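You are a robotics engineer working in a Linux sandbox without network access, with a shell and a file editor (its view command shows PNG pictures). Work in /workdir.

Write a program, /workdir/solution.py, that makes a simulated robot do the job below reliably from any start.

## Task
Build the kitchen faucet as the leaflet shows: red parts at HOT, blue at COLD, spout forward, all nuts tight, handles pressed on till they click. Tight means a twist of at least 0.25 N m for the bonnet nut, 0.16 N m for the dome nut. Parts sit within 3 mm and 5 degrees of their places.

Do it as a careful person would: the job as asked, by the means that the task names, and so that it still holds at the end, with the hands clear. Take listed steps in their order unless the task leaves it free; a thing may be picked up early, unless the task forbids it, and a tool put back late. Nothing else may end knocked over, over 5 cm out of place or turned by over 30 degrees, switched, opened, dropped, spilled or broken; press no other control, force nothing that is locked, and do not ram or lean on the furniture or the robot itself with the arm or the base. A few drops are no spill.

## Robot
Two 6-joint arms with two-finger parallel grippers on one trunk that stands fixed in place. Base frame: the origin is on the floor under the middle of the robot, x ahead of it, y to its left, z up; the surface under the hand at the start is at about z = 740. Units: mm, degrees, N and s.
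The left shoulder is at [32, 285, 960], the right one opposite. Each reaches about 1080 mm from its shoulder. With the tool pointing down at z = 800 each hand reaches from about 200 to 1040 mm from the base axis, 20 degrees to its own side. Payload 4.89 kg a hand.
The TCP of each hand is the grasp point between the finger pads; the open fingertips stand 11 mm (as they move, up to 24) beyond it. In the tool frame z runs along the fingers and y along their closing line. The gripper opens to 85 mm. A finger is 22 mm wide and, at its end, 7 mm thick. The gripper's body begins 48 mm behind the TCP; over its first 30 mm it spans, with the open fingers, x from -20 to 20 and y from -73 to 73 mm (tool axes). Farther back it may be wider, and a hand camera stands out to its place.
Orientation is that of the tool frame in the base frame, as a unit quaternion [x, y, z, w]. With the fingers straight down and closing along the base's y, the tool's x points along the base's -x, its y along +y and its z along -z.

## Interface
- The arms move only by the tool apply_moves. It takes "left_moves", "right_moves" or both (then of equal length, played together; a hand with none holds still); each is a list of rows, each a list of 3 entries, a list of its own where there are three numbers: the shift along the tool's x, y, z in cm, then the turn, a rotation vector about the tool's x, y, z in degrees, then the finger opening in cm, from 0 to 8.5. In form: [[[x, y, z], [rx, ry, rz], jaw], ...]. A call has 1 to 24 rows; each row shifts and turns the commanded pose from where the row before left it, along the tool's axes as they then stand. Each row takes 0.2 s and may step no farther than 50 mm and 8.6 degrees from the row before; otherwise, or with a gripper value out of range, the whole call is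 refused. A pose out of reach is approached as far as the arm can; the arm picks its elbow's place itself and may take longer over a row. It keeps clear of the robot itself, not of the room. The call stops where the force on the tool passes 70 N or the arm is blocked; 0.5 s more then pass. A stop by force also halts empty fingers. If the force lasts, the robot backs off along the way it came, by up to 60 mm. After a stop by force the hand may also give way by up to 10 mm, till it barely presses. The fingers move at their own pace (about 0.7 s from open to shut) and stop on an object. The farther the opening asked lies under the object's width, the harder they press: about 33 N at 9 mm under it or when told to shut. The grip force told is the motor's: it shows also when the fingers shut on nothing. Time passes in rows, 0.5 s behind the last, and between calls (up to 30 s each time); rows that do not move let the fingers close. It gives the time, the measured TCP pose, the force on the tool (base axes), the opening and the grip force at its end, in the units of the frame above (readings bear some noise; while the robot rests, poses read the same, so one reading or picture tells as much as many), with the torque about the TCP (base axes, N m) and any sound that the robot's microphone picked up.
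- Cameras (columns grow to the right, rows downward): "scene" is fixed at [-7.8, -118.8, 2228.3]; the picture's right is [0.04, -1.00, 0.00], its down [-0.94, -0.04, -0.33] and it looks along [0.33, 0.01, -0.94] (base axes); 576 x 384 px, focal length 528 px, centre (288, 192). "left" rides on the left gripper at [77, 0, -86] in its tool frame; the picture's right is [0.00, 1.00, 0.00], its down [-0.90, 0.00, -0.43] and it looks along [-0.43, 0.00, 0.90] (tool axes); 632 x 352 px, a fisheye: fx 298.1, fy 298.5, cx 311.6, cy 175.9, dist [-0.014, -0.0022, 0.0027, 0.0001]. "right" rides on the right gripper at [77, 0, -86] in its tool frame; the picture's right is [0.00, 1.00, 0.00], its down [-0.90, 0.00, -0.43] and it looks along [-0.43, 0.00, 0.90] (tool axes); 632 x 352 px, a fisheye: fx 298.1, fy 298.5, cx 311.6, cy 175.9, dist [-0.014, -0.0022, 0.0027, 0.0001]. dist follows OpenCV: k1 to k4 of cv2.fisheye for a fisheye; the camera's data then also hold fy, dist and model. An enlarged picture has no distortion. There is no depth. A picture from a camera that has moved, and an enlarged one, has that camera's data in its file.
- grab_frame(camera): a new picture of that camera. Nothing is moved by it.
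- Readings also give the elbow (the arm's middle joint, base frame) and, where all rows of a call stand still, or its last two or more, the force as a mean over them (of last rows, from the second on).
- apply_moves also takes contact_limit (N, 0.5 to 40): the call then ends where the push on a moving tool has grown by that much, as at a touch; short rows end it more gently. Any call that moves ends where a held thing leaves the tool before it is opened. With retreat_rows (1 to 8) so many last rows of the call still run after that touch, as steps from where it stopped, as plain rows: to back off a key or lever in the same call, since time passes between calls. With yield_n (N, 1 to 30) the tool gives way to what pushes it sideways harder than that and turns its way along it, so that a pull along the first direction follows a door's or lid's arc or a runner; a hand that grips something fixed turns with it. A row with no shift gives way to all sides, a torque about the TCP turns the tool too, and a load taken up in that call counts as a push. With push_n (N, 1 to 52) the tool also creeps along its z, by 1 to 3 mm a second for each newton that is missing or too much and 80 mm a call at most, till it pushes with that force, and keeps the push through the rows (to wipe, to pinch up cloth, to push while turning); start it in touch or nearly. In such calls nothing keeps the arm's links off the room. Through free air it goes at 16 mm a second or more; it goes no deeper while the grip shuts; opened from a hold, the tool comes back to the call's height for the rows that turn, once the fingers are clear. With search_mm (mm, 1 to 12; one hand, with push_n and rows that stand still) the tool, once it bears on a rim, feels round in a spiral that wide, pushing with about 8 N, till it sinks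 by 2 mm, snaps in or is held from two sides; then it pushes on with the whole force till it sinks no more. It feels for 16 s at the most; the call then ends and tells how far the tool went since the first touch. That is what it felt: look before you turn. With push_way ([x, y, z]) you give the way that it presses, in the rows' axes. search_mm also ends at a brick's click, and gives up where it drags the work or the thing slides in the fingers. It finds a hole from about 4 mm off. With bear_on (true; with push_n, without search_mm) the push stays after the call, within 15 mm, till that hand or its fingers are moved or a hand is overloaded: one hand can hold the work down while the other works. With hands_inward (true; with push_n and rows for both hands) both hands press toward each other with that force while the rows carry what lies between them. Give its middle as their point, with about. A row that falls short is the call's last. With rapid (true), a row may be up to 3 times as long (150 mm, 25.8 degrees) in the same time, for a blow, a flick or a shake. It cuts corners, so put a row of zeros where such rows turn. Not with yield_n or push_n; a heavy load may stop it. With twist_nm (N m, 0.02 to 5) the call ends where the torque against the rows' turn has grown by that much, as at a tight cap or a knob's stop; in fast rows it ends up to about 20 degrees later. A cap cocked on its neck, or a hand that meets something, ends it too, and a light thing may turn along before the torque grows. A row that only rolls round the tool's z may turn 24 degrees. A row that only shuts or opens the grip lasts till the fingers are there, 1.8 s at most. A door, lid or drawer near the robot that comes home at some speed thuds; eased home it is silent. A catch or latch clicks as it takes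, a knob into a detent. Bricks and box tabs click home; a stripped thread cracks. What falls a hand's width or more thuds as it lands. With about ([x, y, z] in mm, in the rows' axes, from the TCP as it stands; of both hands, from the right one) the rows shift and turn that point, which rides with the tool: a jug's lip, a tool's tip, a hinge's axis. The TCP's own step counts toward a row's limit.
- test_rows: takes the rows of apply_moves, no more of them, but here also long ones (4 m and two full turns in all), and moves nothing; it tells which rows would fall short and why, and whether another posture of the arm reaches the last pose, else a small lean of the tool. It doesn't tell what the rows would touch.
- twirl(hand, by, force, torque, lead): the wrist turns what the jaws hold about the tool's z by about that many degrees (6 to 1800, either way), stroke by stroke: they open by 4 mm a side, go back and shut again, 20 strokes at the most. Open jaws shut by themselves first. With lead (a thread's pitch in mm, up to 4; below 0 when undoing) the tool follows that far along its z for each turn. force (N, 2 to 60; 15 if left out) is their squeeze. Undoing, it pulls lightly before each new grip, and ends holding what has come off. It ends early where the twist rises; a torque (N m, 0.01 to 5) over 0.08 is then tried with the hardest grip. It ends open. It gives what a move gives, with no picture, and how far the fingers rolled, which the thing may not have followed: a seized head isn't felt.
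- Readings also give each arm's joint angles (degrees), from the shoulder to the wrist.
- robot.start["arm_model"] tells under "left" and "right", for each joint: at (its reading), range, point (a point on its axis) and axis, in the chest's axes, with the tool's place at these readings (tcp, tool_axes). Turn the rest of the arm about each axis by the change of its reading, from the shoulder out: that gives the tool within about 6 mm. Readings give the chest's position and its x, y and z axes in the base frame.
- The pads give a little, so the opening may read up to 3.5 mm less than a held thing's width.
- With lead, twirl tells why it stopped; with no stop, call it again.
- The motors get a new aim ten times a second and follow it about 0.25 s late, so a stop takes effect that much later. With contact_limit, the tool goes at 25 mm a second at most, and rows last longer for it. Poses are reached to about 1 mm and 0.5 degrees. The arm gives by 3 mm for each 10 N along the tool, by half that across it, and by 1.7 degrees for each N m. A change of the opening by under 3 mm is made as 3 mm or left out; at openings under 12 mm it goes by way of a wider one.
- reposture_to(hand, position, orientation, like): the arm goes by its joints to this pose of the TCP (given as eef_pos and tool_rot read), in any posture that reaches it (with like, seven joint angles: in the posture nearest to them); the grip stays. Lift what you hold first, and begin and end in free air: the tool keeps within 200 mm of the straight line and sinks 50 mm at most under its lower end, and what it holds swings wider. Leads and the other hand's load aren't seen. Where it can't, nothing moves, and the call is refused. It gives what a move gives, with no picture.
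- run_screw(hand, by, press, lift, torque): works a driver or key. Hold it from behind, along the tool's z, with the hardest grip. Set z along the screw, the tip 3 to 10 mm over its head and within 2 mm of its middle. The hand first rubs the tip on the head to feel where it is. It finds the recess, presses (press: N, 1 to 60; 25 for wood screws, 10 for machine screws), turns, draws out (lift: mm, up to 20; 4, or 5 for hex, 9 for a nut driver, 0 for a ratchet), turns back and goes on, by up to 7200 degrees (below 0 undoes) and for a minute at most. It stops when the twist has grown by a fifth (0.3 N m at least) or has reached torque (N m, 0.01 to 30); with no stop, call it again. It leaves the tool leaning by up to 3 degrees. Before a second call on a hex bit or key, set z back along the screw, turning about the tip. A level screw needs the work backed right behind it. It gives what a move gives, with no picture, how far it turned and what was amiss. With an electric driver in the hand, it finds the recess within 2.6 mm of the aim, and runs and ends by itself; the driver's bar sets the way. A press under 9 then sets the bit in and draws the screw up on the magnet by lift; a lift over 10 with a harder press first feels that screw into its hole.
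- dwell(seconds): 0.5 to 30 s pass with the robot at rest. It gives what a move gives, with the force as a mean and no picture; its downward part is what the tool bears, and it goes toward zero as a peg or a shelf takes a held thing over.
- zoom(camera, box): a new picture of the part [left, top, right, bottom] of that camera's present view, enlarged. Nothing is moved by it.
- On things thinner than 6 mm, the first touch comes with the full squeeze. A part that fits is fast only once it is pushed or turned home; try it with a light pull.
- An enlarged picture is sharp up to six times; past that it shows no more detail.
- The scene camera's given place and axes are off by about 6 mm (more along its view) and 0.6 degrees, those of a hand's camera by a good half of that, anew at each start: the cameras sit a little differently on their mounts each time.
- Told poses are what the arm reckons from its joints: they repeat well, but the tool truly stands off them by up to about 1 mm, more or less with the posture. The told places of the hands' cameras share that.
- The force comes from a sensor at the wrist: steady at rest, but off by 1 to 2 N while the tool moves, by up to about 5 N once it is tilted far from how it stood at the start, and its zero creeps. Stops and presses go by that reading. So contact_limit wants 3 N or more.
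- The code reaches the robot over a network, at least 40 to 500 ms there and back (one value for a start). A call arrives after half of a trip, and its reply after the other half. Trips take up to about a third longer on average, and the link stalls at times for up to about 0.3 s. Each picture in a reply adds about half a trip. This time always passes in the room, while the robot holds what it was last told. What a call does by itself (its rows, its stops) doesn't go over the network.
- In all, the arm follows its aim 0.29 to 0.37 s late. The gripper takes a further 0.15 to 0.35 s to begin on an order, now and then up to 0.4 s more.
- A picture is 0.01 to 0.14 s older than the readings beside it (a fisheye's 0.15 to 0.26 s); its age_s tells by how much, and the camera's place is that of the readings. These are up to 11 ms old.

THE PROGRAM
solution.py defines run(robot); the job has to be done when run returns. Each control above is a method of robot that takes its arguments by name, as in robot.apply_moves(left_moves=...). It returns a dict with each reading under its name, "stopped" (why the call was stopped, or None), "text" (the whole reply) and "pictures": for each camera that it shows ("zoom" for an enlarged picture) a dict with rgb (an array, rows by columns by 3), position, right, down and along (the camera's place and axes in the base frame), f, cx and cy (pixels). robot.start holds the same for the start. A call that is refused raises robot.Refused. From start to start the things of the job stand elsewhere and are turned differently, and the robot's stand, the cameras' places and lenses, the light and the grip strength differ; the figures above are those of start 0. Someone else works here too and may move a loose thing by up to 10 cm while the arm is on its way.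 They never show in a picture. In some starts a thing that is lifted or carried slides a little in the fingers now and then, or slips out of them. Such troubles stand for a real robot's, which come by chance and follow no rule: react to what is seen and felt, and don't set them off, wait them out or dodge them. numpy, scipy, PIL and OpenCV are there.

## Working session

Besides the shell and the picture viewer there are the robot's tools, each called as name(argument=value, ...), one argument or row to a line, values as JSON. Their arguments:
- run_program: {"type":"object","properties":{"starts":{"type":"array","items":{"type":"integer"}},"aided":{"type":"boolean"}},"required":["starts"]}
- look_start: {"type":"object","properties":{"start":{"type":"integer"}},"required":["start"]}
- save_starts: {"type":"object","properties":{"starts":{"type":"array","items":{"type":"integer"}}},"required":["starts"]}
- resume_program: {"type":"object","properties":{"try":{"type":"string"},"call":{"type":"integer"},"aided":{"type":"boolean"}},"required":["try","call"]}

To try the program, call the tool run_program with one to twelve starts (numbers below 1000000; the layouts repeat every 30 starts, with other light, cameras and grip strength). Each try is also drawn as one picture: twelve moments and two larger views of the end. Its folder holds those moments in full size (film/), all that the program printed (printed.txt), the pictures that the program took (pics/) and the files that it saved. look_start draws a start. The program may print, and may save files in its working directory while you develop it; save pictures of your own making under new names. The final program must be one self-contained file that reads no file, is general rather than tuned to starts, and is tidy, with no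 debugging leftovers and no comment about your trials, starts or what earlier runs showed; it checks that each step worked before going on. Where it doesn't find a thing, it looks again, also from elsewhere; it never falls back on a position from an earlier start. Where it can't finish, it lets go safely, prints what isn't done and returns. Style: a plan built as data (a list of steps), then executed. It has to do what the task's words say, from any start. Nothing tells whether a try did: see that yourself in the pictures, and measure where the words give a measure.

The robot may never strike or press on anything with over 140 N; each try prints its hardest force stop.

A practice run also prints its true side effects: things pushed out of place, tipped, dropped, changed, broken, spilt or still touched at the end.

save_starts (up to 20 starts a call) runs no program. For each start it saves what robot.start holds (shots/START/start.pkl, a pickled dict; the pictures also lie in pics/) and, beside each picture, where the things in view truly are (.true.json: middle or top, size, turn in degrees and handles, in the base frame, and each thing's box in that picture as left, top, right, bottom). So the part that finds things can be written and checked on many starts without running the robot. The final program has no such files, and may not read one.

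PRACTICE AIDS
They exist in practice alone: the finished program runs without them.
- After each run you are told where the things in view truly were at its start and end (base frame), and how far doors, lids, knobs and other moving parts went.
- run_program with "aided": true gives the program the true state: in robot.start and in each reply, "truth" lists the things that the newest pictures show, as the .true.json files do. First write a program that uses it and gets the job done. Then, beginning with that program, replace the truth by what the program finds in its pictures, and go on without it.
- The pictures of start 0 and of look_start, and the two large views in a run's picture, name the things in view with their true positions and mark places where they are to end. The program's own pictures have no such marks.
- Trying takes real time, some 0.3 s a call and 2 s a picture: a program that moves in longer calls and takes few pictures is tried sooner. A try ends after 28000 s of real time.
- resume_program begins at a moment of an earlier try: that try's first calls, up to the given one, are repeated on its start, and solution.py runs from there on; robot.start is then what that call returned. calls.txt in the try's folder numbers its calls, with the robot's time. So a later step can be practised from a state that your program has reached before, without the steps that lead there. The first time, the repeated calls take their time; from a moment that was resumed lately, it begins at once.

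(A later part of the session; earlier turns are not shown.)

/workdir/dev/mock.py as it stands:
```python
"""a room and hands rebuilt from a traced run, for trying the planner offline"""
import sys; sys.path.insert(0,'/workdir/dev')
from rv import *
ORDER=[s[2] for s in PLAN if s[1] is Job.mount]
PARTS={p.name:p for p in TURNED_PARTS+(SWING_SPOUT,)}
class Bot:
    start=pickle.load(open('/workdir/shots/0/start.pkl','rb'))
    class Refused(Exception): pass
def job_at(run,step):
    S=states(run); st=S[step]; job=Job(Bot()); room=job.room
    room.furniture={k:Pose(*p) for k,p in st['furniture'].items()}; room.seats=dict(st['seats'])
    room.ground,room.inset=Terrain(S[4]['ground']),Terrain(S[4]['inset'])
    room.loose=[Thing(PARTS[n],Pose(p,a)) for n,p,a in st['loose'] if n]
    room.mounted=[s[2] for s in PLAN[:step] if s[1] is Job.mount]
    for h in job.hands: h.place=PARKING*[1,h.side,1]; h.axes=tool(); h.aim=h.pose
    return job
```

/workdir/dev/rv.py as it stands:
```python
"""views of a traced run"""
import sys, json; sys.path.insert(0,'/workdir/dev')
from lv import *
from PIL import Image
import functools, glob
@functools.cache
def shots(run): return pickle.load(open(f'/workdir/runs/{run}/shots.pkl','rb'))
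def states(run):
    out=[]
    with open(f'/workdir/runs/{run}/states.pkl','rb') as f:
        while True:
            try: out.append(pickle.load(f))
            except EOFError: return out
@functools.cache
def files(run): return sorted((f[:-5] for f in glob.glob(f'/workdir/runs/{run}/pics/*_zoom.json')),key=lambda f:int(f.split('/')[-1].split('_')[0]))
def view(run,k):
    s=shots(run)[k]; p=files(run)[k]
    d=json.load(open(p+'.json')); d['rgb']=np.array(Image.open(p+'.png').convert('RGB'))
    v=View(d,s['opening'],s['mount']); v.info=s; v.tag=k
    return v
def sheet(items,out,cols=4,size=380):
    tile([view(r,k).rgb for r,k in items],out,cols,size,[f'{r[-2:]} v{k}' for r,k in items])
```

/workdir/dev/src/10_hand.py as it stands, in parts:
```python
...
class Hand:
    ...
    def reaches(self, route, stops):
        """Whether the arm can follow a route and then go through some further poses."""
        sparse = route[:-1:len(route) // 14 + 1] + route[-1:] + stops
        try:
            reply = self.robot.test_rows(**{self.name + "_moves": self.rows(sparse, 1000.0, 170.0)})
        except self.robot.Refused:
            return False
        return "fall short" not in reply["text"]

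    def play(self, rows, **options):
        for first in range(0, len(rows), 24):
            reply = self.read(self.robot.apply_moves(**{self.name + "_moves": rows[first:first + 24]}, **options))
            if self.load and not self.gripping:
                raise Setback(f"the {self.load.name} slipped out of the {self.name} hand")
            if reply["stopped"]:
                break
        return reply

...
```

View /tmp/ends.png

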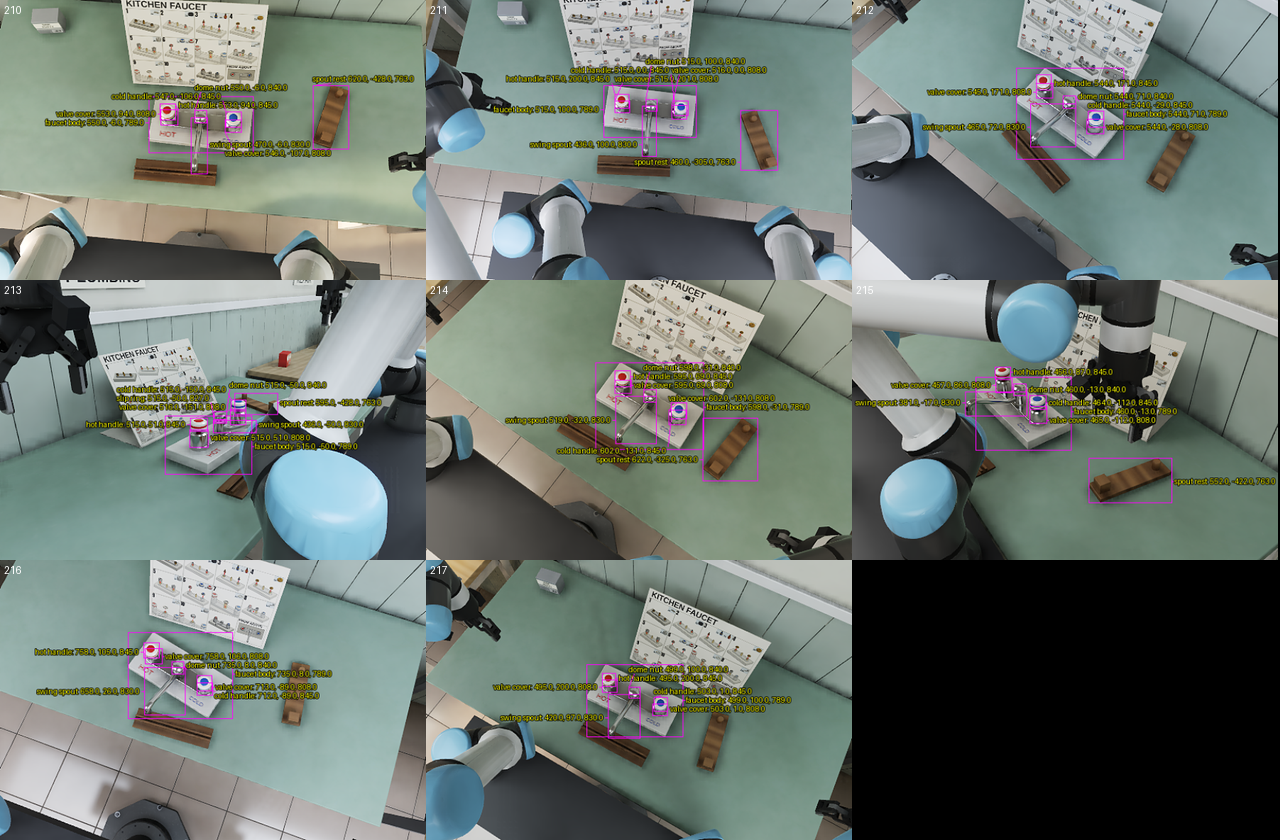

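run_program(
  starts=[218,219,220,221,222,223,224,225],
)

```text
start 218: the program ran to its end; ended at 1376 s after 751 calls; force stops 0; side effects: none; picture: runs/038_start218/film.png
truly, at the start (base frame, mm): faucet body middle [706.0, 14.0, 789.0], turned -86.0 degrees; seat washer middle [543.0, 40.0, 743.0], turned 179.0 degrees; hot cartridge middle [532.0, -413.0, 763.0], turned 48.0 degrees; valve cover middle [776.0, 293.0, 758.0], turned 171.0 degrees; seat washer middle [513.0, -152.0, 749.0], turned -81.0 degrees; cold cartridge middle [611.0, 216.0, 763.0], turned 32.0 degrees; valve cover middle [667.0, -209.0, 758.0], turned -63.0 degrees; slip ring middle [457.0, -20.0, 757.0], turned -81.0 degrees; swing spout middle [774.0, -404.0, 772.0], turned -99.0 degrees; slip ring middle [469.0, -89.0, 757.0], turned -81.0 degrees; bonnet nut middle [572.0, 125.0, 747.0], turned 31.0 degrees; hot handle middle [450.0, -242.0, 753.0], turned -91.0 degrees; bonnet nut middle [548.0, -260.0, 747.0], turned -147.0 degrees; cold handle middle [565.0, 322.0, 753.0], turned 135.0 degrees; dome nut middle [789.0, 404.0, 751.0], turned 5.0 degrees; spout rest middle [719.0, -382.0, 763.0], turned -73.0 degrees
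truly, at the end (base frame, mm): faucet body middle [706.0, 14.0, 789.0], turned -86.0 degrees; seat washer middle [699.0, 114.0, 797.0], turned -179.0 degrees; hot cartridge middle [699.0, 114.0, 823.0], turned 98.0 degrees; valve cover middle [698.0, 114.0, 808.0], turned 160.0 degrees; seat washer middle [713.0, -85.0, 797.0], turned -64.0 degrees; cold cartridge middle [714.0, -85.0, 823.0], turned 6.0 degrees; valve cover middle [713.0, -85.0, 808.0], turned -44.0 degrees; slip ring middle [707.0, 14.0, 792.0], turned -56.0 degrees; swing spout middle [627.0, 9.0, 830.0], turned -86.0 degrees; slip ring middle [706.0, 14.0, 827.0], turned -86.0 degrees; bonnet nut middle [698.0, 114.0, 812.0], turned 11.0 degrees; hot handle middle [699.0, 114.0, 845.0], turned -71.0 degrees; bonnet nut middle [713.0, -85.0, 812.0], turned -140.0 degrees; cold handle middle [714.0, -85.0, 845.0], turned 109.0 degrees; dome nut middle [706.0, 14.0, 840.0], turned -16.0 degrees
mount the slip ring at POST: the slip ring does not sit right
The faucet is built.

start 219: the program ran to its end; ended at 2017 s after 1136 calls; force stops 0; side effects: none; picture: runs/038_start219/film.png
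truly, at the start (base frame, mm): faucet body middle [474.0, 16.0, 789.0], turned -92.0 degrees; seat washer middle [490.0, 333.0, 743.0], turned -170.0 degrees; hot cartridge middle [345.0, -60.0, 763.0], turned -168.0 degrees; valve cover middle [535.0, 243.0, 758.0], turned -124.0 degrees; seat washer middle [481.0, -187.0, 743.0], turned 8.0 degrees; cold cartridge middle [299.0, 374.0, 763.0], turned -105.0 degrees; valve cover middle [545.0, -279.0, 758.0], turned 65.0 degrees; slip ring middle [270.0, 142.0, 757.0], turned -90.0 degrees; swing spout middle [406.0, -370.0, 755.0], turned 137.0 degrees; slip ring middle [269.0, 72.0, 757.0], turned -90.0 degrees; bonnet nut middle [407.0, 289.0, 747.0], turned -112.0 degrees; hot handle middle [289.0, -245.0, 753.0], turned -83.0 degrees; bonnet nut middle [394.0, -217.0, 747.0], turned 150.0 degrees; cold handle middle [251.0, 309.0, 753.0], turned -119.0 degrees; dome nut middle [342.0, 454.0, 751.0], turned 163.0 degrees; leaflet middle [730.0, 72.0, 873.0], turned -86.0 degrees
truly, at the end (base frame, mm): faucet body middle [474.0, 16.0, 789.0], turned -92.0 degrees; seat washer middle [479.0, 116.0, 797.0], turned 145.0 degrees; hot cartridge middle [478.0, 115.0, 823.0], turned 141.0 degrees; valve cover middle [479.0, 115.0, 808.0], turned -142.0 degrees; seat washer middle [470.0, -84.0, 797.0], turned 31.0 degrees; cold cartridge middle [469.0, -84.0, 823.0], turned -167.0 degrees; valve cover middle [470.0, -84.0, 808.0], turned 33.0 degrees; slip ring middle [270.0, 142.0, 757.0], turned -90.0 degrees; swing spout middle [411.0, -372.0, 755.0], turned -148.0 degrees; slip ring middle [474.0, 16.0, 792.0], turned -78.0 degrees; bonnet nut middle [478.0, 116.0, 812.0], turned -134.0 degrees; hot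 handle middle [478.0, 115.0, 845.0], turned -56.0 degrees; bonnet nut middle [470.0, -84.0, 812.0], turned 154.0 degrees; cold handle middle [469.0, -84.0, 845.0], turned -152.0 degrees; dome nut middle [342.0, 454.0, 751.0], turned 163.0 degrees; spout rest middle [475.0, -411.0, 763.0], turned -80.0 degrees
mount the hot cartridge at HOT: the hot cartridge slipped out of the right hand
mount the swing spout at POST: the swing spout slipped out of the right hand
mount the swing spout at POST: no hand gets to the swing spout
mount the swing spout at POST: no hand gets to the swing spout
mount the swing spout at POST: no hand gets to the swing spout
mount the swing spout at POST: no hand gets to the swing spout
mount the swing spout at POST: no hand gets to the swing spout
mount the swing spout at POST: no hand gets to the swing spout
mount the swing spout at POST: no hand gets to the swing spout
mount the swing spout at POST: no hand gets to the swing spout
Not done: mount the swing spout at POST; mount the slip ring at POST; mount the dome nut at POST; tighten the dome nut at POST; aim the spout forward; try that the dome nut has stayed tight; see that the spout has stayed forward

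start 220: the program ran to its end; ended at 1303 s after 744 calls; force stops 0; side effects: none; picture: runs/038_start220/film.png
truly, at the start (base frame, mm): faucet body middle [545.0, 16.0, 789.0], turned -92.0 degrees; seat washer middle [398.0, 130.0, 743.0], turned -114.0 degrees; hot cartridge middle [341.0, -407.0, 763.0], turned -41.0 degrees; valve cover middle [501.0, 460.0, 758.0], turned -96.0 degrees; seat washer middle [440.0, 251.0, 743.0], turned -133.0 degrees; cold cartridge middle [323.0, 385.0, 763.0], turned -156.0 degrees; valve cover middle [683.0, -225.0, 758.0], turned 103.0 degrees; slip ring middle [302.0, 151.0, 757.0], turned -89.0 degrees; swing spout middle [489.0, -300.0, 766.0], turned -10.0 degrees; slip ring middle [303.0, 81.0, 757.0], turned -89.0 degrees; bonnet nut middle [595.0, 267.0, 747.0], turned 70.0 degrees; hot handle middle [303.0, -204.0, 753.0], turned -99.0 degrees; bonnet nut middle [334.0, -88.0, 747.0], turned 95.0 degrees; cold handle middle [389.0, 321.0, 753.0], turned -51.0 degrees; dome nut middle [652.0, 359.0, 751.0], turned 143.0 degrees; spout rest middle [493.0, -336.0, 763.0], turned -96.0 degrees
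truly, at the end (base frame, mm): faucet body middle [545.0, 16.0, 789.0], turned -92.0 degrees; seat washer middle [548.0, 116.0, 797.0], turned -123.0 degrees; hot cartridge middle [548.0, 117.0, 823.0], turned 18.0 degrees; valve cover middle [548.0, 116.0, 808.0], turned -113.0 degrees; seat washer middle [542.0, -83.0, 797.0], turned -162.0 degrees; cold cartridge middle [541.0, -84.0, 823.0], turned 143.0 degrees; valve cover middle [542.0, -84.0, 808.0], turned -64.0 degrees; slip ring middle [544.0, 16.0, 827.0], turned -91.0 degrees; swing spout middle [465.0, 19.0, 830.0], turned -92.0 degrees; slip ring middle [545.0, 16.0, 792.0], turned -77.0 degrees; bonnet nut middle [548.0, 116.0, 812.0], turned 44.0 degrees; hot handle middle [548.0, 117.0, 845.0], turned -80.0 degrees; bonnet nut middle [541.0, -84.0, 812.0], turned 82.0 degrees; cold handle middle [541.0, -84.0, 845.0], turned -98.0 degrees; dome nut middle [545.0, 16.0, 840.0], turned 115.0 degrees; spout rest middle [493.0, -336.0, 763.0], turned -96.0 degrees
mount the slip ring at POST: the slip ring does not sit right
The faucet is built.

start 221: the program ran to its end; ended at 1375 s after 683 calls; force stops 0; side effects: none; picture: runs/038_start221/film.png
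truly, at the start (base frame, mm): faucet body middle [527.0, -46.0, 789.0], turned -91.0 degrees; seat washer middle [311.0, -129.0, 758.0], turned 36.0 degrees; hot cartridge middle [375.0, -252.0, 763.0], turned -68.0 degrees; valve cover middle [581.0, 185.0, 758.0], turned -169.0 degrees; seat washer middle [403.0, -353.0, 743.0], turned -140.0 degrees; cold cartridge middle [339.0, 224.0, 763.0], turned -64.0 degrees; valve cover middle [492.0, -267.0, 758.0], turned 90.0 degrees; slip ring middle [299.0, -32.0, 757.0], turned -84.0 degrees; swing spout middle [456.0, -535.0, 768.0], turned -85.0 degrees; slip ring middle [307.0, -101.0, 757.0], turned -83.0 degrees; bonnet nut middle [401.0, 147.0, 747.0], turned 98.0 degrees; hot handle middle [293.0, -398.0, 753.0], turned 172.0 degrees; bonnet nut middle [424.0, -320.0, 747.0], turned -117.0 degrees; cold handle middle [421.0, 225.0, 753.0], turned 16.0 degrees; dome nut middle [456.0, 317.0, 751.0], turned -118.0 degrees; spout rest middle [529.0, -471.0, 763.0], turned -99.0 degrees
truly, at the end (base frame, mm): faucet body middle [527.0, -46.0, 789.0], turned -91.0 degrees; seat washer middle [529.0, 54.0, 797.0], turned 44.0 degrees; hot cartridge middle [530.0, 54.0, 823.0], turned -39.0 degrees; valve cover middle [529.0, 55.0, 808.0], turned -35.0 degrees; seat washer middle [526.0, -146.0, 797.0], turned -101.0 degrees; cold cartridge middle [526.0, -145.0, 823.0], turned -93.0 degrees; valve cover middle [526.0, -145.0, 808.0], turned 134.0 degrees; slip ring middle [528.0, -46.0, 792.0], turned -69.0 degrees; swing spout middle [448.0, -44.0, 830.0], turned -91.0 degrees; slip ring middle [528.0, -46.0, 827.0], turned -91.0 degrees; bonnet nut middle [529.0, 54.0, 812.0], turned 87.0 degrees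; hot handle middle [530.0, 54.0, 845.0], turned -130.0 degrees; bonnet nut middle [526.0, -146.0, 812.0], turned -98.0 degrees; cold handle middle [526.0, -145.0, 845.0], turned -16.0 degrees; dome nut middle [527.0, -46.0, 840.0], turned -147.0 degrees; spout rest middle [529.0, -471.0, 763.0], turned -99.0 degrees
The faucet is built.

start 222: the program ran to its end; ended at 1275 s after 734 calls; force stops 0; side effects: none; picture: runs/038_start222/film.png
truly, at the start (base frame, mm): faucet body middle [506.0, -44.0, 789.0], turned -99.0 degrees; seat washer middle [229.0, 275.0, 743.0], turned 38.0 degrees; hot cartridge middle [500.0, -350.0, 763.0], turned 94.0 degrees; valve cover middle [430.0, 207.0, 758.0], turned -88.0 degrees; seat washer middle [326.0, -100.0, 743.0], turned -128.0 degrees; cold cartridge middle [364.0, 89.0, 763.0], turned 146.0 degrees; valve cover middle [639.0, -258.0, 758.0], turned -3.0 degrees; slip ring middle [234.0, -43.0, 757.0], turned -89.0 degrees; swing spout middle [451.0, -518.0, 766.0], turned 107.0 degrees; slip ring middle [236.0, -113.0, 757.0], turned -89.0 degrees; bonnet nut middle [585.0, 193.0, 747.0], turned 140.0 degrees; hot handle middle [251.0, -320.0, 753.0], turned -73.0 degrees; bonnet nut middle [376.0, -302.0, 747.0], turned -86.0 degrees; cold handle middle [319.0, 155.0, 753.0], turned 6.0 degrees; dome nut middle [522.0, 307.0, 751.0], turned -22.0 degrees; leaflet middle [730.0, 40.0, 873.0], turned -91.0 degrees
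truly, at the end (base frame, mm): faucet body middle [506.0, -44.0, 789.0], turned -99.0 degrees; seat washer middle [490.0, -143.0, 797.0], turned -9.0 degrees; hot cartridge middle [523.0, 54.0, 823.0], turned 130.0 degrees; valve cover middle [523.0, 54.0, 808.0], turned -98.0 degrees; seat washer middle [523.0, 54.0, 797.0], turned -129.0 degrees; cold cartridge middle [490.0, -143.0, 823.0], turned 121.0 degrees; valve cover middle [490.0, -143.0, 808.0], turned 18.0 degrees; slip ring middle [507.0, -45.0, 792.0], turned -66.0 degrees; swing spout middle [428.0, -31.0, 830.0], turned -100.0 degrees; slip ring middle [506.0, -45.0, 827.0], turned -130.0 degrees; bonnet nut middle [523.0, 54.0, 812.0], turned 123.0 degrees; hot handle middle [523.0, 54.0, 845.0], turned -40.0 degrees; bonnet nut middle [490.0, -143.0, 812.0], turned -94.0 degrees; cold handle middle [490.0, -143.0, 845.0], turned -19.0 degrees; dome nut middle [506.0, -44.0, 840.0], turned -61.0 degrees; spout rest middle [453.0, -435.0, 763.0], turned -90.0 degrees
The faucet is built.

start 223: the program ran to its end; ended at 1635 s after 900 calls; force stops 0; side effects: none; picture: runs/038_start223/film.png
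truly, at the start (base frame, mm): faucet body middle [493.0, -22.0, 789.0], turned -90.0 degrees; seat washer middle [418.0, 244.0, 743.0], turned -39.0 degrees; hot cartridge middle [639.0, -226.0, 763.0], turned -2.0 degrees; valve cover middle [515.0, 227.0, 758.0], turned -38.0 degrees; seat washer middle [273.0, 114.0, 743.0], turned -176.0 degrees; cold cartridge middle [519.0, 354.0, 763.0], turned 104.0 degrees; valve cover middle [452.0, -268.0, 758.0], turned -30.0 degrees; slip ring middle [306.0, -78.0, 757.0], turned -91.0 degrees; swing spout middle [544.0, -480.0, 766.0], turned 77.0 degrees; slip ring middle [305.0, -148.0, 757.0], turned -91.0 degrees; bonnet nut middle [350.0, 109.0, 747.0], turned 80.0 degrees; hot handle middle [333.0, -315.0, 753.0], turned -132.0 degrees; bonnet nut middle [539.0, -255.0, 747.0], turned -35.0 degrees; cold handle middle [366.0, 362.0, 753.0], turned 155.0 degrees; dome nut middle [645.0, 315.0, 751.0], turned 31.0 degrees; leaflet middle [777.0, 42.0, 873.0], turned -95.0 degrees
truly, at the end (base frame, mm): faucet body middle [493.0, -22.0, 789.0], turned -90.0 degrees; seat washer middle [493.0, -122.0, 797.0], turned -56.0 degrees; hot cartridge middle [493.0, 78.0, 823.0], turned 28.0 degrees; valve cover middle [493.0, 78.0, 808.0], turned 22.0 degrees; seat washer middle [492.0, 78.0, 797.0], turned 171.0 degrees; cold cartridge middle [493.0, -121.0, 823.0], turned 60.0 degrees; valve cover middle [493.0, -122.0, 808.0], turned -30.0 degrees; slip ring middle [493.0, -21.0, 792.0], turned -79.0 degrees; swing spout middle [413.0, -22.0, 830.0], turned -90.0 degrees; slip ring middle [493.0, -22.0, 827.0], turned -121.0 degrees; bonnet nut middle [492.0, 78.0, 812.0], turned 71.0 degrees; hot handle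 middle [493.0, 78.0, 845.0], turned -65.0 degrees; bonnet nut middle [493.0, -122.0, 812.0], turned -29.0 degrees; cold handle middle [493.0, -121.0, 845.0], turned 93.0 degrees; dome nut middle [493.0, -22.0, 840.0], turned 2.0 degrees; spout rest middle [520.0, -428.0, 763.0], turned -106.0 degrees
mount the hot handle at HOT: the hot handle is no longer where it was seen
mount the cold handle at COLD: the cold handle slipped out of the left hand
mount the swing spout at POST: the fingers are stopped short of the swing spout
The faucet is built.

start 224: the program ran to its end; ended at 1275 s after 709 calls; force stops 0; side effects: none; picture: runs/038_start224/film.png
truly, at the start (base frame, mm): faucet body middle [503.0, 16.0, 789.0], turned -77.0 degrees; seat washer middle [339.0, 17.0, 743.0], turned -178.0 degrees; hot cartridge middle [591.0, -262.0, 763.0], turned 89.0 degrees; valve cover middle [343.0, 209.0, 758.0], turned -37.0 degrees; seat washer middle [351.0, -245.0, 743.0], turned 79.0 degrees; cold cartridge middle [290.0, 417.0, 763.0], turned -128.0 degrees; valve cover middle [492.0, -225.0, 758.0], turned 87.0 degrees; slip ring middle [256.0, 53.0, 757.0], turned -94.0 degrees; swing spout middle [470.0, -459.0, 775.0], turned -78.0 degrees; slip ring middle [250.0, -17.0, 757.0], turned -94.0 degrees; bonnet nut middle [422.0, 231.0, 747.0], turned -155.0 degrees; hot handle middle [337.0, -318.0, 753.0], turned 48.0 degrees; bonnet nut middle [311.0, -157.0, 747.0], turned 167.0 degrees; cold handle middle [316.0, 325.0, 753.0], turned -90.0 degrees; dome nut middle [535.0, 317.0, 751.0], turned 50.0 degrees; spout rest middle [504.0, -430.0, 763.0], turned -122.0 degrees
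truly, at the end (base frame, mm): faucet body middle [503.0, 16.0, 789.0], turned -77.0 degrees; seat washer middle [481.0, 113.0, 797.0], turned -178.0 degrees; hot cartridge middle [480.0, 114.0, 823.0], turned 132.0 degrees; valve cover middle [480.0, 114.0, 808.0], turned -39.0 degrees; seat washer middle [525.0, -81.0, 797.0], turned 84.0 degrees; cold cartridge middle [525.0, -81.0, 823.0], turned 171.0 degrees; valve cover middle [525.0, -81.0, 808.0], turned -80.0 degrees; slip ring middle [502.0, 16.0, 827.0], turned -137.0 degrees; swing spout middle [425.0, -2.0, 830.0], turned -77.0 degrees; slip ring middle [503.0, 16.0, 792.0], turned -77.0 degrees; bonnet nut middle [480.0, 114.0, 812.0], turned 117.0 degrees; hot handle middle [480.0, 114.0, 845.0], turned 89.0 degrees; bonnet nut middle [525.0, -81.0, 812.0], turned 164.0 degrees; cold handle middle [525.0, -81.0, 845.0], turned -137.0 degrees; dome nut middle [503.0, 16.0, 840.0], turned 19.0 degrees; spout rest middle [504.0, -430.0, 763.0], turned -122.0 degrees
The faucet is built.

start 225: the program ran to its end; ended at 1987 s after 1038 calls; force stops 0; side effects: none; picture: runs/038_start225/film.png
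truly, at the start (base frame, mm): faucet body middle [515.0, 100.0, 789.0], turned -90.0 degrees; seat washer middle [468.0, 289.0, 743.0], turned -19.0 degrees; hot cartridge middle [317.0, -113.0, 763.0], turned 102.0 degrees; valve cover middle [553.0, 325.0, 758.0], turned 151.0 degrees; seat washer middle [395.0, 189.0, 743.0], turned 90.0 degrees; cold cartridge middle [402.0, 272.0, 763.0], turned 80.0 degrees; valve cover middle [554.0, -190.0, 758.0], turned 154.0 degrees; slip ring middle [328.0, 131.0, 757.0], turned -88.0 degrees; swing spout middle [496.0, -378.0, 766.0], turned -88.0 degrees; slip ring middle [331.0, 61.0, 757.0], turned -88.0 degrees; bonnet nut middle [457.0, 350.0, 747.0], turned 12.0 degrees; hot handle middle [310.0, -236.0, 753.0], turned 102.0 degrees; bonnet nut middle [448.0, -119.0, 747.0], turned -64.0 degrees; cold handle middle [379.0, 421.0, 753.0], turned -41.0 degrees; dome nut middle [520.0, 534.0, 751.0], turned -157.0 degrees; spout rest middle [502.0, -285.0, 763.0], turned -90.0 degrees
truly, at the end (base frame, mm): faucet body middle [515.0, 100.0, 789.0], turned -90.0 degrees; seat washer middle [514.0, 1.0, 797.0], turned -59.0 degrees; hot cartridge middle [515.0, 200.0, 823.0], turned -131.0 degrees; valve cover middle [515.0, 200.0, 808.0], turned 76.0 degrees; seat washer middle [514.0, 201.0, 797.0], turned 90.0 degrees; cold cartridge middle [516.0, 0.0, 823.0], turned 51.0 degrees; valve cover middle [516.0, 1.0, 808.0], turned 169.0 degrees; slip ring middle [515.0, 100.0, 827.0], turned -91.0 degrees; swing spout middle [436.0, 101.0, 830.0], turned -91.0 degrees; slip ring middle [516.0, 99.0, 792.0], turned -76.0 degrees; bonnet nut middle [515.0, 200.0, 812.0], turned -13.0 degrees; hot handle middle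 [515.0, 200.0, 845.0], turned 132.0 degrees; bonnet nut middle [515.0, 0.0, 812.0], turned -64.0 degrees; cold handle middle [516.0, 0.0, 845.0], turned -104.0 degrees; dome nut middle [515.0, 100.0, 840.0], turned 164.0 degrees; spout rest middle [502.0, -285.0, 763.0], turned -90.0 degrees
mount the seat washer at COLD: the seat washer is no longer where it was seen
mount the hot cartridge at HOT: the hot cartridge slipped out of the left hand
mount the hot cartridge at HOT: the hot cartridge slipped out of the right hand
mount the slip ring at POST: the slip ring does not sit right
The faucet is built.
```

```bash
cd /workdir; R=runs/038_start219; ls $R/pics | wc -l; ls $R/pics | tail -4; awk '{print $1,$2,$4}' $R/calls.txt | tail -130 | tr '\n' ';' | sed 's/apply_moves/m/g; s/test_rows/T/g; s/zoom/Z/g' | cut -c1-2500
```

```text
674
994_zoom.json
994_zoom.png
997_zoom.json
997_zoom.png
1007 1776.6 m;1008 1776.7 Z;1009 1777.0 T;1010 1779.6 m;1011 1779.7 Z;1012 1792.6 m;1013 1793.6 m;1014 1794.6 m;1015 1795.6 m;1016 1800.6 m;1017 1800.8 T;1018 1802.8 m;1019 1802.9 Z;1020 1803.2 T;1021 1806.0 m;1022 1806.1 Z;1023 1806.4 T;1024 1809.2 m;1025 1809.3 Z;1026 1809.6 T;1027 1813.0 m;1028 1813.2 Z;1029 1813.4 T;1030 1816.2 m;1031 1816.4 Z;1032 1816.6 T;1033 1819.5 m;1034 1819.6 Z;1035 1823.7 m;1036 1823.9 T;1037 1825.9 m;1038 1826.0 Z;1039 1826.3 T;1040 1829.1 m;1041 1829.2 Z;1042 1829.5 T;1043 1832.3 m;1044 1832.4 Z;1045 1832.7 T;1046 1836.1 m;1047 1836.2 Z;1048 1836.5 T;1049 1839.3 m;1050 1839.4 Z;1051 1839.7 T;1052 1842.5 m;1053 1842.6 Z;1054 1849.3 T;1055 1852.1 m;1056 1852.3 Z;1057 1852.6 T;1058 1854.6 m;1059 1854.7 Z;1060 1855.2 T;1061 1858.0 m;1062 1858.1 Z;1063 1858.4 T;1064 1861.2 m;1065 1861.4 Z;1066 1878.1 T;1067 1883.3 m;1068 1883.5 Z;1069 1883.8 T;1070 1886.4 m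;1071 1886.5 Z;1072 1899.5 m;1073 1900.5 m;1074 1901.5 m;1075 1902.5 m;1076 1907.5 m;1077 1907.8 T;1078 1910.4 m;1079 1910.5 Z;1080 1910.8 T;1081 1913.6 m;1082 1913.7 Z;1083 1914.0 T;1084 1916.8 m;1085 1917.0 Z;1086 1917.3 T;1087 1920.7 m;1088 1920.8 Z;1089 1921.1 T;1090 1923.9 m;1091 1924.0 Z;1092 1924.3 T;1093 1927.1 m;1094 1927.2 Z;1095 1931.8 m;1096 1931.9 T;1097 1934.5 m;1098 1934.7 Z;1099 1934.9 T;1100 1937.7 m;1101 1937.9 Z;1102 1938.2 T;1103 1941.0 m;1104 1941.1 Z;1105 1941.4 T;1106 1944.8 m;1107 1944.9 Z;1108 1945.2 T;1109 1948.0 m;1110 1948.1 Z;1111 1948.4 T;1112 1951.2 m;1113 1951.3 Z;1114 1958.5 T;1115 1961.5 m;1116 1961.7 Z;1117 1962.0 T;1118 1964.0 m;1119 1964.1 Z;1120 1964.7 T;1121 1967.5 m;1122 1967.6 Z;1123 1967.9 T;1124 1970.7 m;1125 1970.8 Z;1126 1988.0 T;1127 1993.2 m;1128 1993.3 Z;1129 1993.6 T;1130 1996.2 m;1131 1996.4 Z;1132 2008.8 m;1133 2009.8 m;1134 2010.8 m;1135 2011.8 m;1136 2016.8 m;
```

View /workdir/runs/038_start219/film.png

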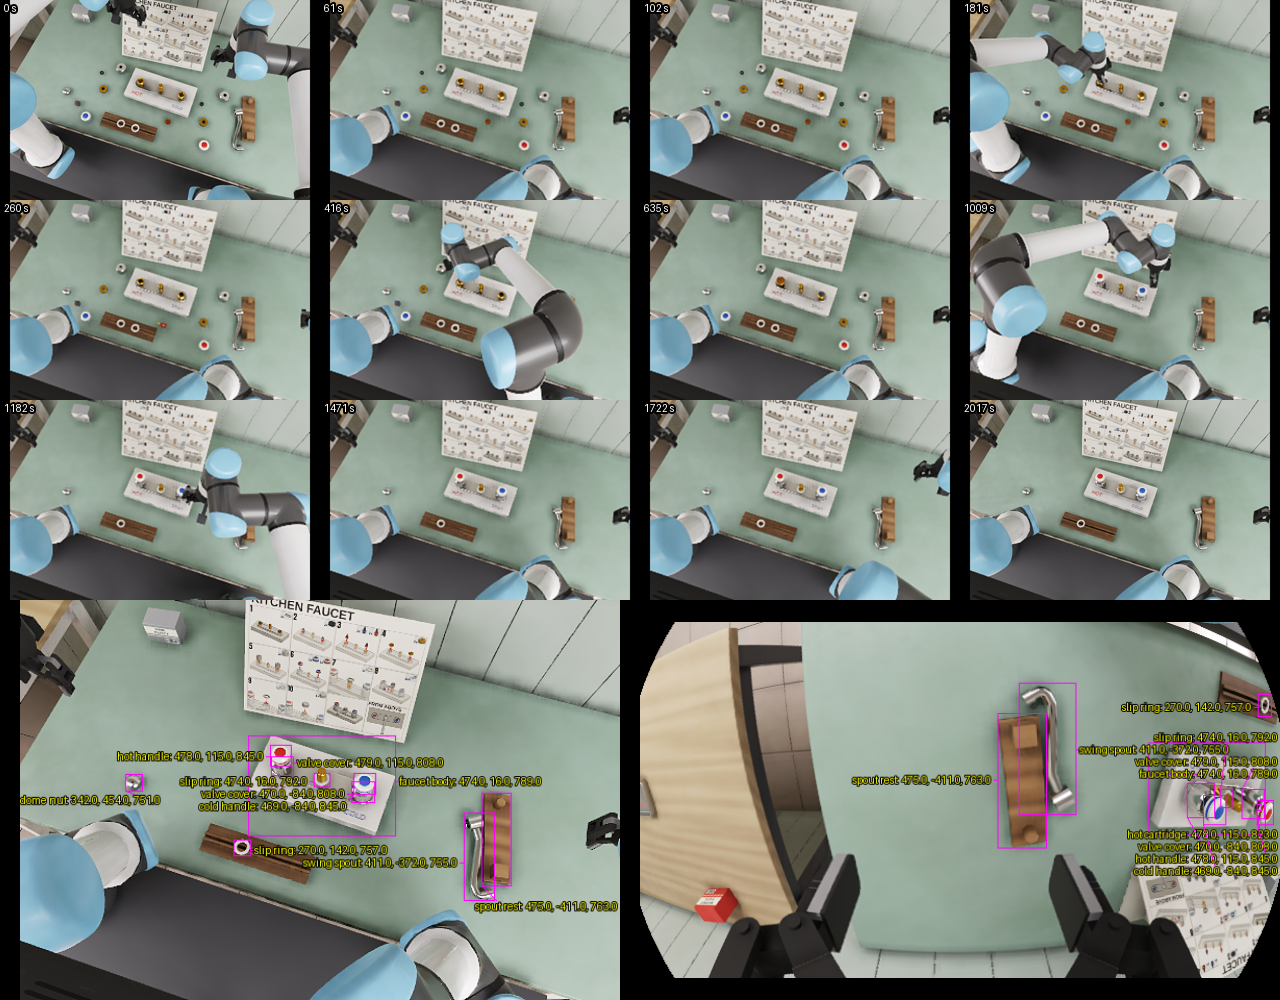

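```bash
cd /workdir; sed -n 70,200p dev/trace.py; cat dev/prep.py; cat dev/core.py; cat dev/lv.py
```

```text
def trace(owner, name, report):
    get = owner.get if isinstance(owner, dict) else lambda k: owner.__dict__[k]
    inner = get(name)
    static = isinstance(inner, staticmethod)
    f = inner.__func__ if static else inner

    def outer(*a, **k):
        t = time.process_time()
        r = f(*a, **k)
        text = report(r, *a, **k)
        if text:
            say(text, f"(cpu {time.process_time() - t:.0f})" if time.process_time() - t > 8 else "")
        return r
    if isinstance(owner, dict):
        owner[name] = outer
    else:
        setattr(owner, name, staticmethod(outer) if static else outer)


def shot(view, hand, point, radius):
    view.tag = len(SHOTS)
    _print(NOW["calls"], "view", view.tag, hand.name, "place", view.tool_place, "aim", hand.aim.place, file=MOVES, flush=True)
    SHOTS.append(dict(call=NOW["calls"], hand=hand.name, mount=hand.mount, opening=view.opening, point=point,
                      held=hand.load and (hand.load.name, hand.held.place, hand.held.axes)))


def tags(views):
    return "v" + ",".join(str(v.tag) for v in views)


G = globals()
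trace(Hand, "look", shot)
trace(G, "solve_mount", lambda r, s: f"  mount {np.round(r * 100)} from {len(s)}")
trace(Room, "read_parts", lambda r, room, c: "  chart " + " ".join(f"{k}{p.place[:2]}{p.match:.2f}" for k, p in room.furniture.items()) + " | " + " ".join(
    f"{t.part.name.replace(' ', '_') if t.part else 'STRAY'}{t.pose.place[:2].round()}{t.pose.match:.2f}" for t in room.loose))
trace(Job, "inspect", lambda r, j, part, g, *a: f"  inspect {show(r[0])} {true_near(part.name, r[0].place)}")
trace(Job, "straddle", lambda r, j, th, v, o: f"  straddle {r.hand.name} {show(th.pose)} tool {r.hand.place} yaw {yaw_of(r.hand.axes):.0f} tilt {angle_between(r.hand.pose.axis, -UP):.0f} jaw {r.hand.jaw:.0f} v{len(SHOTS) - 1}")
trace(Job, "grasp", lambda r, j, *a: f"  grasp open {r.opening} held {r.held.place} m {r.held.match:.2f} slant {angle_between(r.held.axis, -UP):.0f} able {[h.name for h in j.able]}")
trace(Job, "set_down", lambda r, j, h: f"  set down {show(j.room.loose[-1].pose)} tool tilt {angle_between(h.pose.axis, -UP):.0f} yaw {yaw_of(h.axes):.0f}")
trace(Job, "sight_seat", lambda r, j, h, f: f"  seat {j.room.seats[f.seat]} yaw {yaw_of(h.axes):.0f} v{len(SHOTS) - 1}")
trace(Job, "watch", lambda r, j, h: f"   watch {show(r)} held {h.held.place} v{len(SHOTS) - 1}")
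trace(Job, "lower", lambda r, j, h, level: f"  lower {'ok' if r else 'STUCK'} {h.load_pose.place}")
trace(Job, "sits", lambda r, j, f, level: f"  sits {r} {true_near(f.part.name, j.room.seats[f.seat])}")
trace(G, "fit_pose", lambda r, s, p, v: f"   fit {show(r)} {tags(v)}")
trace(G, "fit_swing", lambda r, p, v: f"   swing {show(r)} off {heading(p.local(r.apply(tube_point(140)))):.1f} {tags(v)}")
trace(G, "fit_fixture", lambda r, f, v: f"   fixture {show(r)} moved {gap(r.place, f.pose.place):.1f} {tags(v)}")
import sys
trace(G, "judged", lambda r, part, p, v: sys._getframe(2).f_code.co_name in ("sits",) and f"   {sys._getframe(2).f_code.co_name}? {show(r)} raw {p.match:.2f} {tags(v)}")
trace(G, "seek", lambda r, s, p, v, *a, **k: sys._getframe(2).f_code.co_name == "straddle" and f"   last {show(r)} moved {gap(r.place, p.place):.1f} {tags(v)}")
trace(Pilot, "approach", lambda r, p, o, *a: None if r else f"  NO OPTION of {len(o)}")
_carry_out, _run = carry_out, run


def carry_out(job, title, *rest):
    NOW["job"], NOW["step"] = job, NOW.get("step", -1) + 1
    if RESUME and NOW["step"] < RESUME["step"]:
        if rest[0] is Job.mount:
            job.room.mounted.append(rest[1])
        return True
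    if RESUME and NOW["step"] == RESUME["step"]:
        for hand, mount, jaw in zip(job.hands, RESUME["mounts"], RESUME["jaws"]):
            hand.mount, hand.jaw = mount, jaw
        job.room.furniture = {k: Pose(*p) for k, p in RESUME["furniture"].items()}
        job.room.seats = RESUME["seats"]
        job.room.ground, job.room.inset = Terrain(RESUME["ground"]), Terrain(RESUME["inset"])
        parts = {p.name: p for p in TURNED_PARTS + (SWING_SPOUT,)}
        job.room.loose = [Thing(parts[n], Pose(p, a)) for n, p, a in RESUME["loose"] if n]
    if NOW["step"] >= STOP:
        return False
    say("==", title)
    with open("states.pkl", "ab") as f:
        room = job.room
        pickle.dump(dict(title=title, step=NOW["step"], ground=room.ground.heights.astype(np.float16) if NOW["step"] == 4 else None,
                         inset=room.inset.heights.astype(np.float16) if NOW["step"] == 4 else None, call=NOW["calls"], mounts=[h.mount for h in job.hands], jaws=[h.jaw for h in job.hands],
                         furniture={k: (p.place, p.axes) for k, p in room.furniture.items()}, seats=dict(room.seats),
                         loose=[(t.part and t.part.name, t.pose.place, t.pose.axes) for t in room.loose]), f)
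    return _carry_out(job, title, *rest)


def run(robot):
    global RESUME
    began = time.time()
    traced = Traced(robot)
    if "arm_model" not in robot.start:
        RESUME = pickle.load(open("/workdir/dev/resume.pkl", "rb"))
        traced.start = {**pickle.load(open("/workdir/shots/0/start.pkl", "rb")), **{k: v for k, v in robot.dwell(seconds=0.5).items() if k != "pictures"}}
        NOW["calls"] = RESUME["call"] + 1
    try:
        _run(traced)
    except Exception:
        say(traceback.format_exc())
        _print(traceback.format_exc()[-700:])
    pickle.dump(SHOTS, open("shots.pkl", "wb"))
    _print(f"{len(SETBACKS) - 1} setbacks; {SETBACKS[-1][:60] if SETBACKS else ''}; real {time.time() - began:.0f} cpu {time.process_time():.0f} MB {resource.getrusage(0).ru_maxrss >> 10}")
"""prep.py RUN STEP: writes resume.pkl, prints the call to resume from"""
import sys; sys.path.insert(0,'/workdir/dev')
from rv import *
st=states(sys.argv[1]); s=[x for x in st if x['step']==int(sys.argv[2])][0]; g=[x for x in st if x['step']==4][0]
s.update(ground=g['ground'],inset=g['inset']); pickle.dump(s,open('/workdir/dev/resume.pkl','wb')); print(s['title'],'call',s['call'])
import glob as _g
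for _f in sorted(_g.glob('/workdir/dev/src/*.py')):
    exec(compile(open(_f).read(), _f, 'exec'))
import pickle
np.set_printoptions(precision=2, suppress=True, linewidth=200)
def truth(r,name):
    return [t for t in r['truth'] if t['name']==name]
def dump(views,name):
    pickle.dump(views,open(name,'wb'))
class Rec:
    """robot wrapper that remembers the truth it is told"""
    def __init__(s,robot):
        s.r=robot; s.start=robot.start; s.Refused=robot.Refused; s.things={}; s.note(robot.start)
    def note(s,r):
        for t in r.get('truth') or []: s.things[(t['name'],tuple(t['centre']))]=t
        s.last=r
        return r
    def __getattr__(s,k):
        f=getattr(s.r,k)
        return lambda **kw: s.note(f(**kw))
def pack(log):
    for e in log:
        v=e['view']
        if isinstance(v.rgb,np.ndarray) and v.rgb.ndim==3: v.rgb=cv2.imencode('.png',v.rgb)[1].ravel()
        v.blurred={}
    return log
import sys; sys.path.insert(0,'/workdir/dev')
from core import *
def tile(ims,out,cols,size,labels=None):
    T=[]
    for i,im in enumerate(ims):
        t=cv2.resize(np.ascontiguousarray(im),(size,int(size*im.shape[0]/im.shape[1])),interpolation=cv2.INTER_AREA)
        if labels: cv2.putText(t,str(labels[i]),(3,12),0,0.42,(255,255,0),1)
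        T.append(t)
    while len(T)%cols: T.append(T[0]*0)
    cv2.imwrite(out,np.vstack([np.hstack(T[i:i+cols]) for i in range(0,len(T),cols)])[...,::-1])
def load(path,M=None):
    log,th=pickle.load(open(path,'rb'))
    for e in log:
        e['view'].blurred={}
        if e['view'].rgb.ndim==1: e['view'].rgb=cv2.imdecode(e['view'].rgb,1)
        if M: e['view'].mount_at(M[e['hand']])
    return log,th
def overlay(view,shape,pose,im=None,col=(255,0,255),rad=1):
    im=view.rgb.copy() if im is None else im
    p,t=shape.edges(pose.local(view.place)); p=pose.apply(p); s=shown_in(view,p,shape)
    for u in view.project(p[s]): cv2.circle(im,(int(u[0]*16),int(u[1]*16)),int(rad*16),col,-1,cv2.LINE_AA,4)
    return im
```

```bash
cd /workdir; cat dev/drop2.py; cat dev/t_up2.py; ls runs/038_start219/pics | sort -n | head -6; ls runs/038_start219/pics | sort -n | tail -4; cat runs/038_start219/pics/994_zoom.json
```

```text
# ---------------------------------------------------------------- development: parts are let fall on purpose
_follow, DROPPED = Hand.follow, {}
RNG = np.random.default_rng()


def follow(hand, stops, *a, **k):
    step = NOW["step"]
    if hand.load and sys._getframe(1).f_code.co_name == "approach" and sys._getframe(3).f_code.co_name == "bring":
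        DROPPED[step] = DROPPED.get(step, 0) + 1
        if DROPPED[step] == 1 and RNG.random() < (0.7 if hand.load is SWING_SPOUT else 0.3):
            rows = hand.rows(stops, 45.0)
            cut = int(RNG.integers(6, max(min(len(rows) - 2, 22), 7)))
            rows = rows[:cut - 2] + [[r[0], r[1], (hand.span + 12) / 10] for r in rows[cut - 2:cut + 2]]
            for first in range(0, len(rows), 24):
                hand.read(hand.robot.apply_moves(**{hand.name + "_moves": rows[first:first + 24]}))
            say("  LET FALL", hand.load.name, "row", cut, hand.load_pose.place)
            hand.set_jaw(hand.jaw)
    return _follow(hand, stops, *a, **k)


Hand.follow = follow
import sys,time; sys.path.insert(0,'/workdir/dev')
from mock import *
T=time.process_time(); G=grips(SWING_SPOUT); print(len(G),'grips',round(time.process_time()-T,1),'s')
def standing(grip):
    gripper=grip.apply(gripper_points(18.9,26.9))
    for cost,axes in stances(SWING_SPOUT,grip.inverse):
        r=lying(SPOUT, axes @ grip.axes.T, np.zeros(3))
        if r.apply(gripper)[:, 2].min() > 1: return round(r.tilt),round(float(angle_between(axes[:,2],-UP))),round(float(r.apply(gripper)[:, 2].min()),1)
for name,axes in (('90',turn([0,2.4,0])@turn([90,0,0])),('97',turn([0,1.5,0])@turn([97,0,0])),('-90',turn([0,2.4,0])@turn([-90,0,0]))):
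  for dz in (0,-1,-2,-3):
    p=lying(SPOUT,axes,np.array([0,0,dz*1.0]))
    rows=[]
    for cost,grip,width in G:
        if p.axes[2]@grip.axis<-0.63 and cost<36:
            pose=p.carrying(grip)
            for spare in (14,7):
                d=-pose.apply(gripper_points(width+spare,width))[:,2].min()
                r=500*ramp(d,1,5)+9*ramp(d,-1.5,2.5)
                if r<40: rows.append((round(float(cost+r+(14-spare)/4),1),round(float(d),1),spare,grip))
    rows.sort(key=lambda r:r[0])
    print(name,dz,'mid z',p.apply(SPOUT.middle)[2].round(1),'|',' | '.join(f'{c} d{d} x{g.place[0]:.0f} {standing(g)}' for c,d,s,g in rows[:4]), 'n<28:',sum(r[0]<28 for r in rows))
000_left.json
000_left.png
000_right.json
000_right.png
000_scene.json
000_scene.png
1189_zoom.json
1189_zoom.png
1192_zoom.json
1192_zoom.png
{"position": [432.9, -27.9, 974.1], "right": [-0.0017, 1.0, -0.0], "down": [0.9017, 0.0014, 0.4323], "along": [0.4323, 0.0008, -0.9017], "f": 1123.6, "cx": 10.4, "cy": 548.7, "age_s": 0.227}
```

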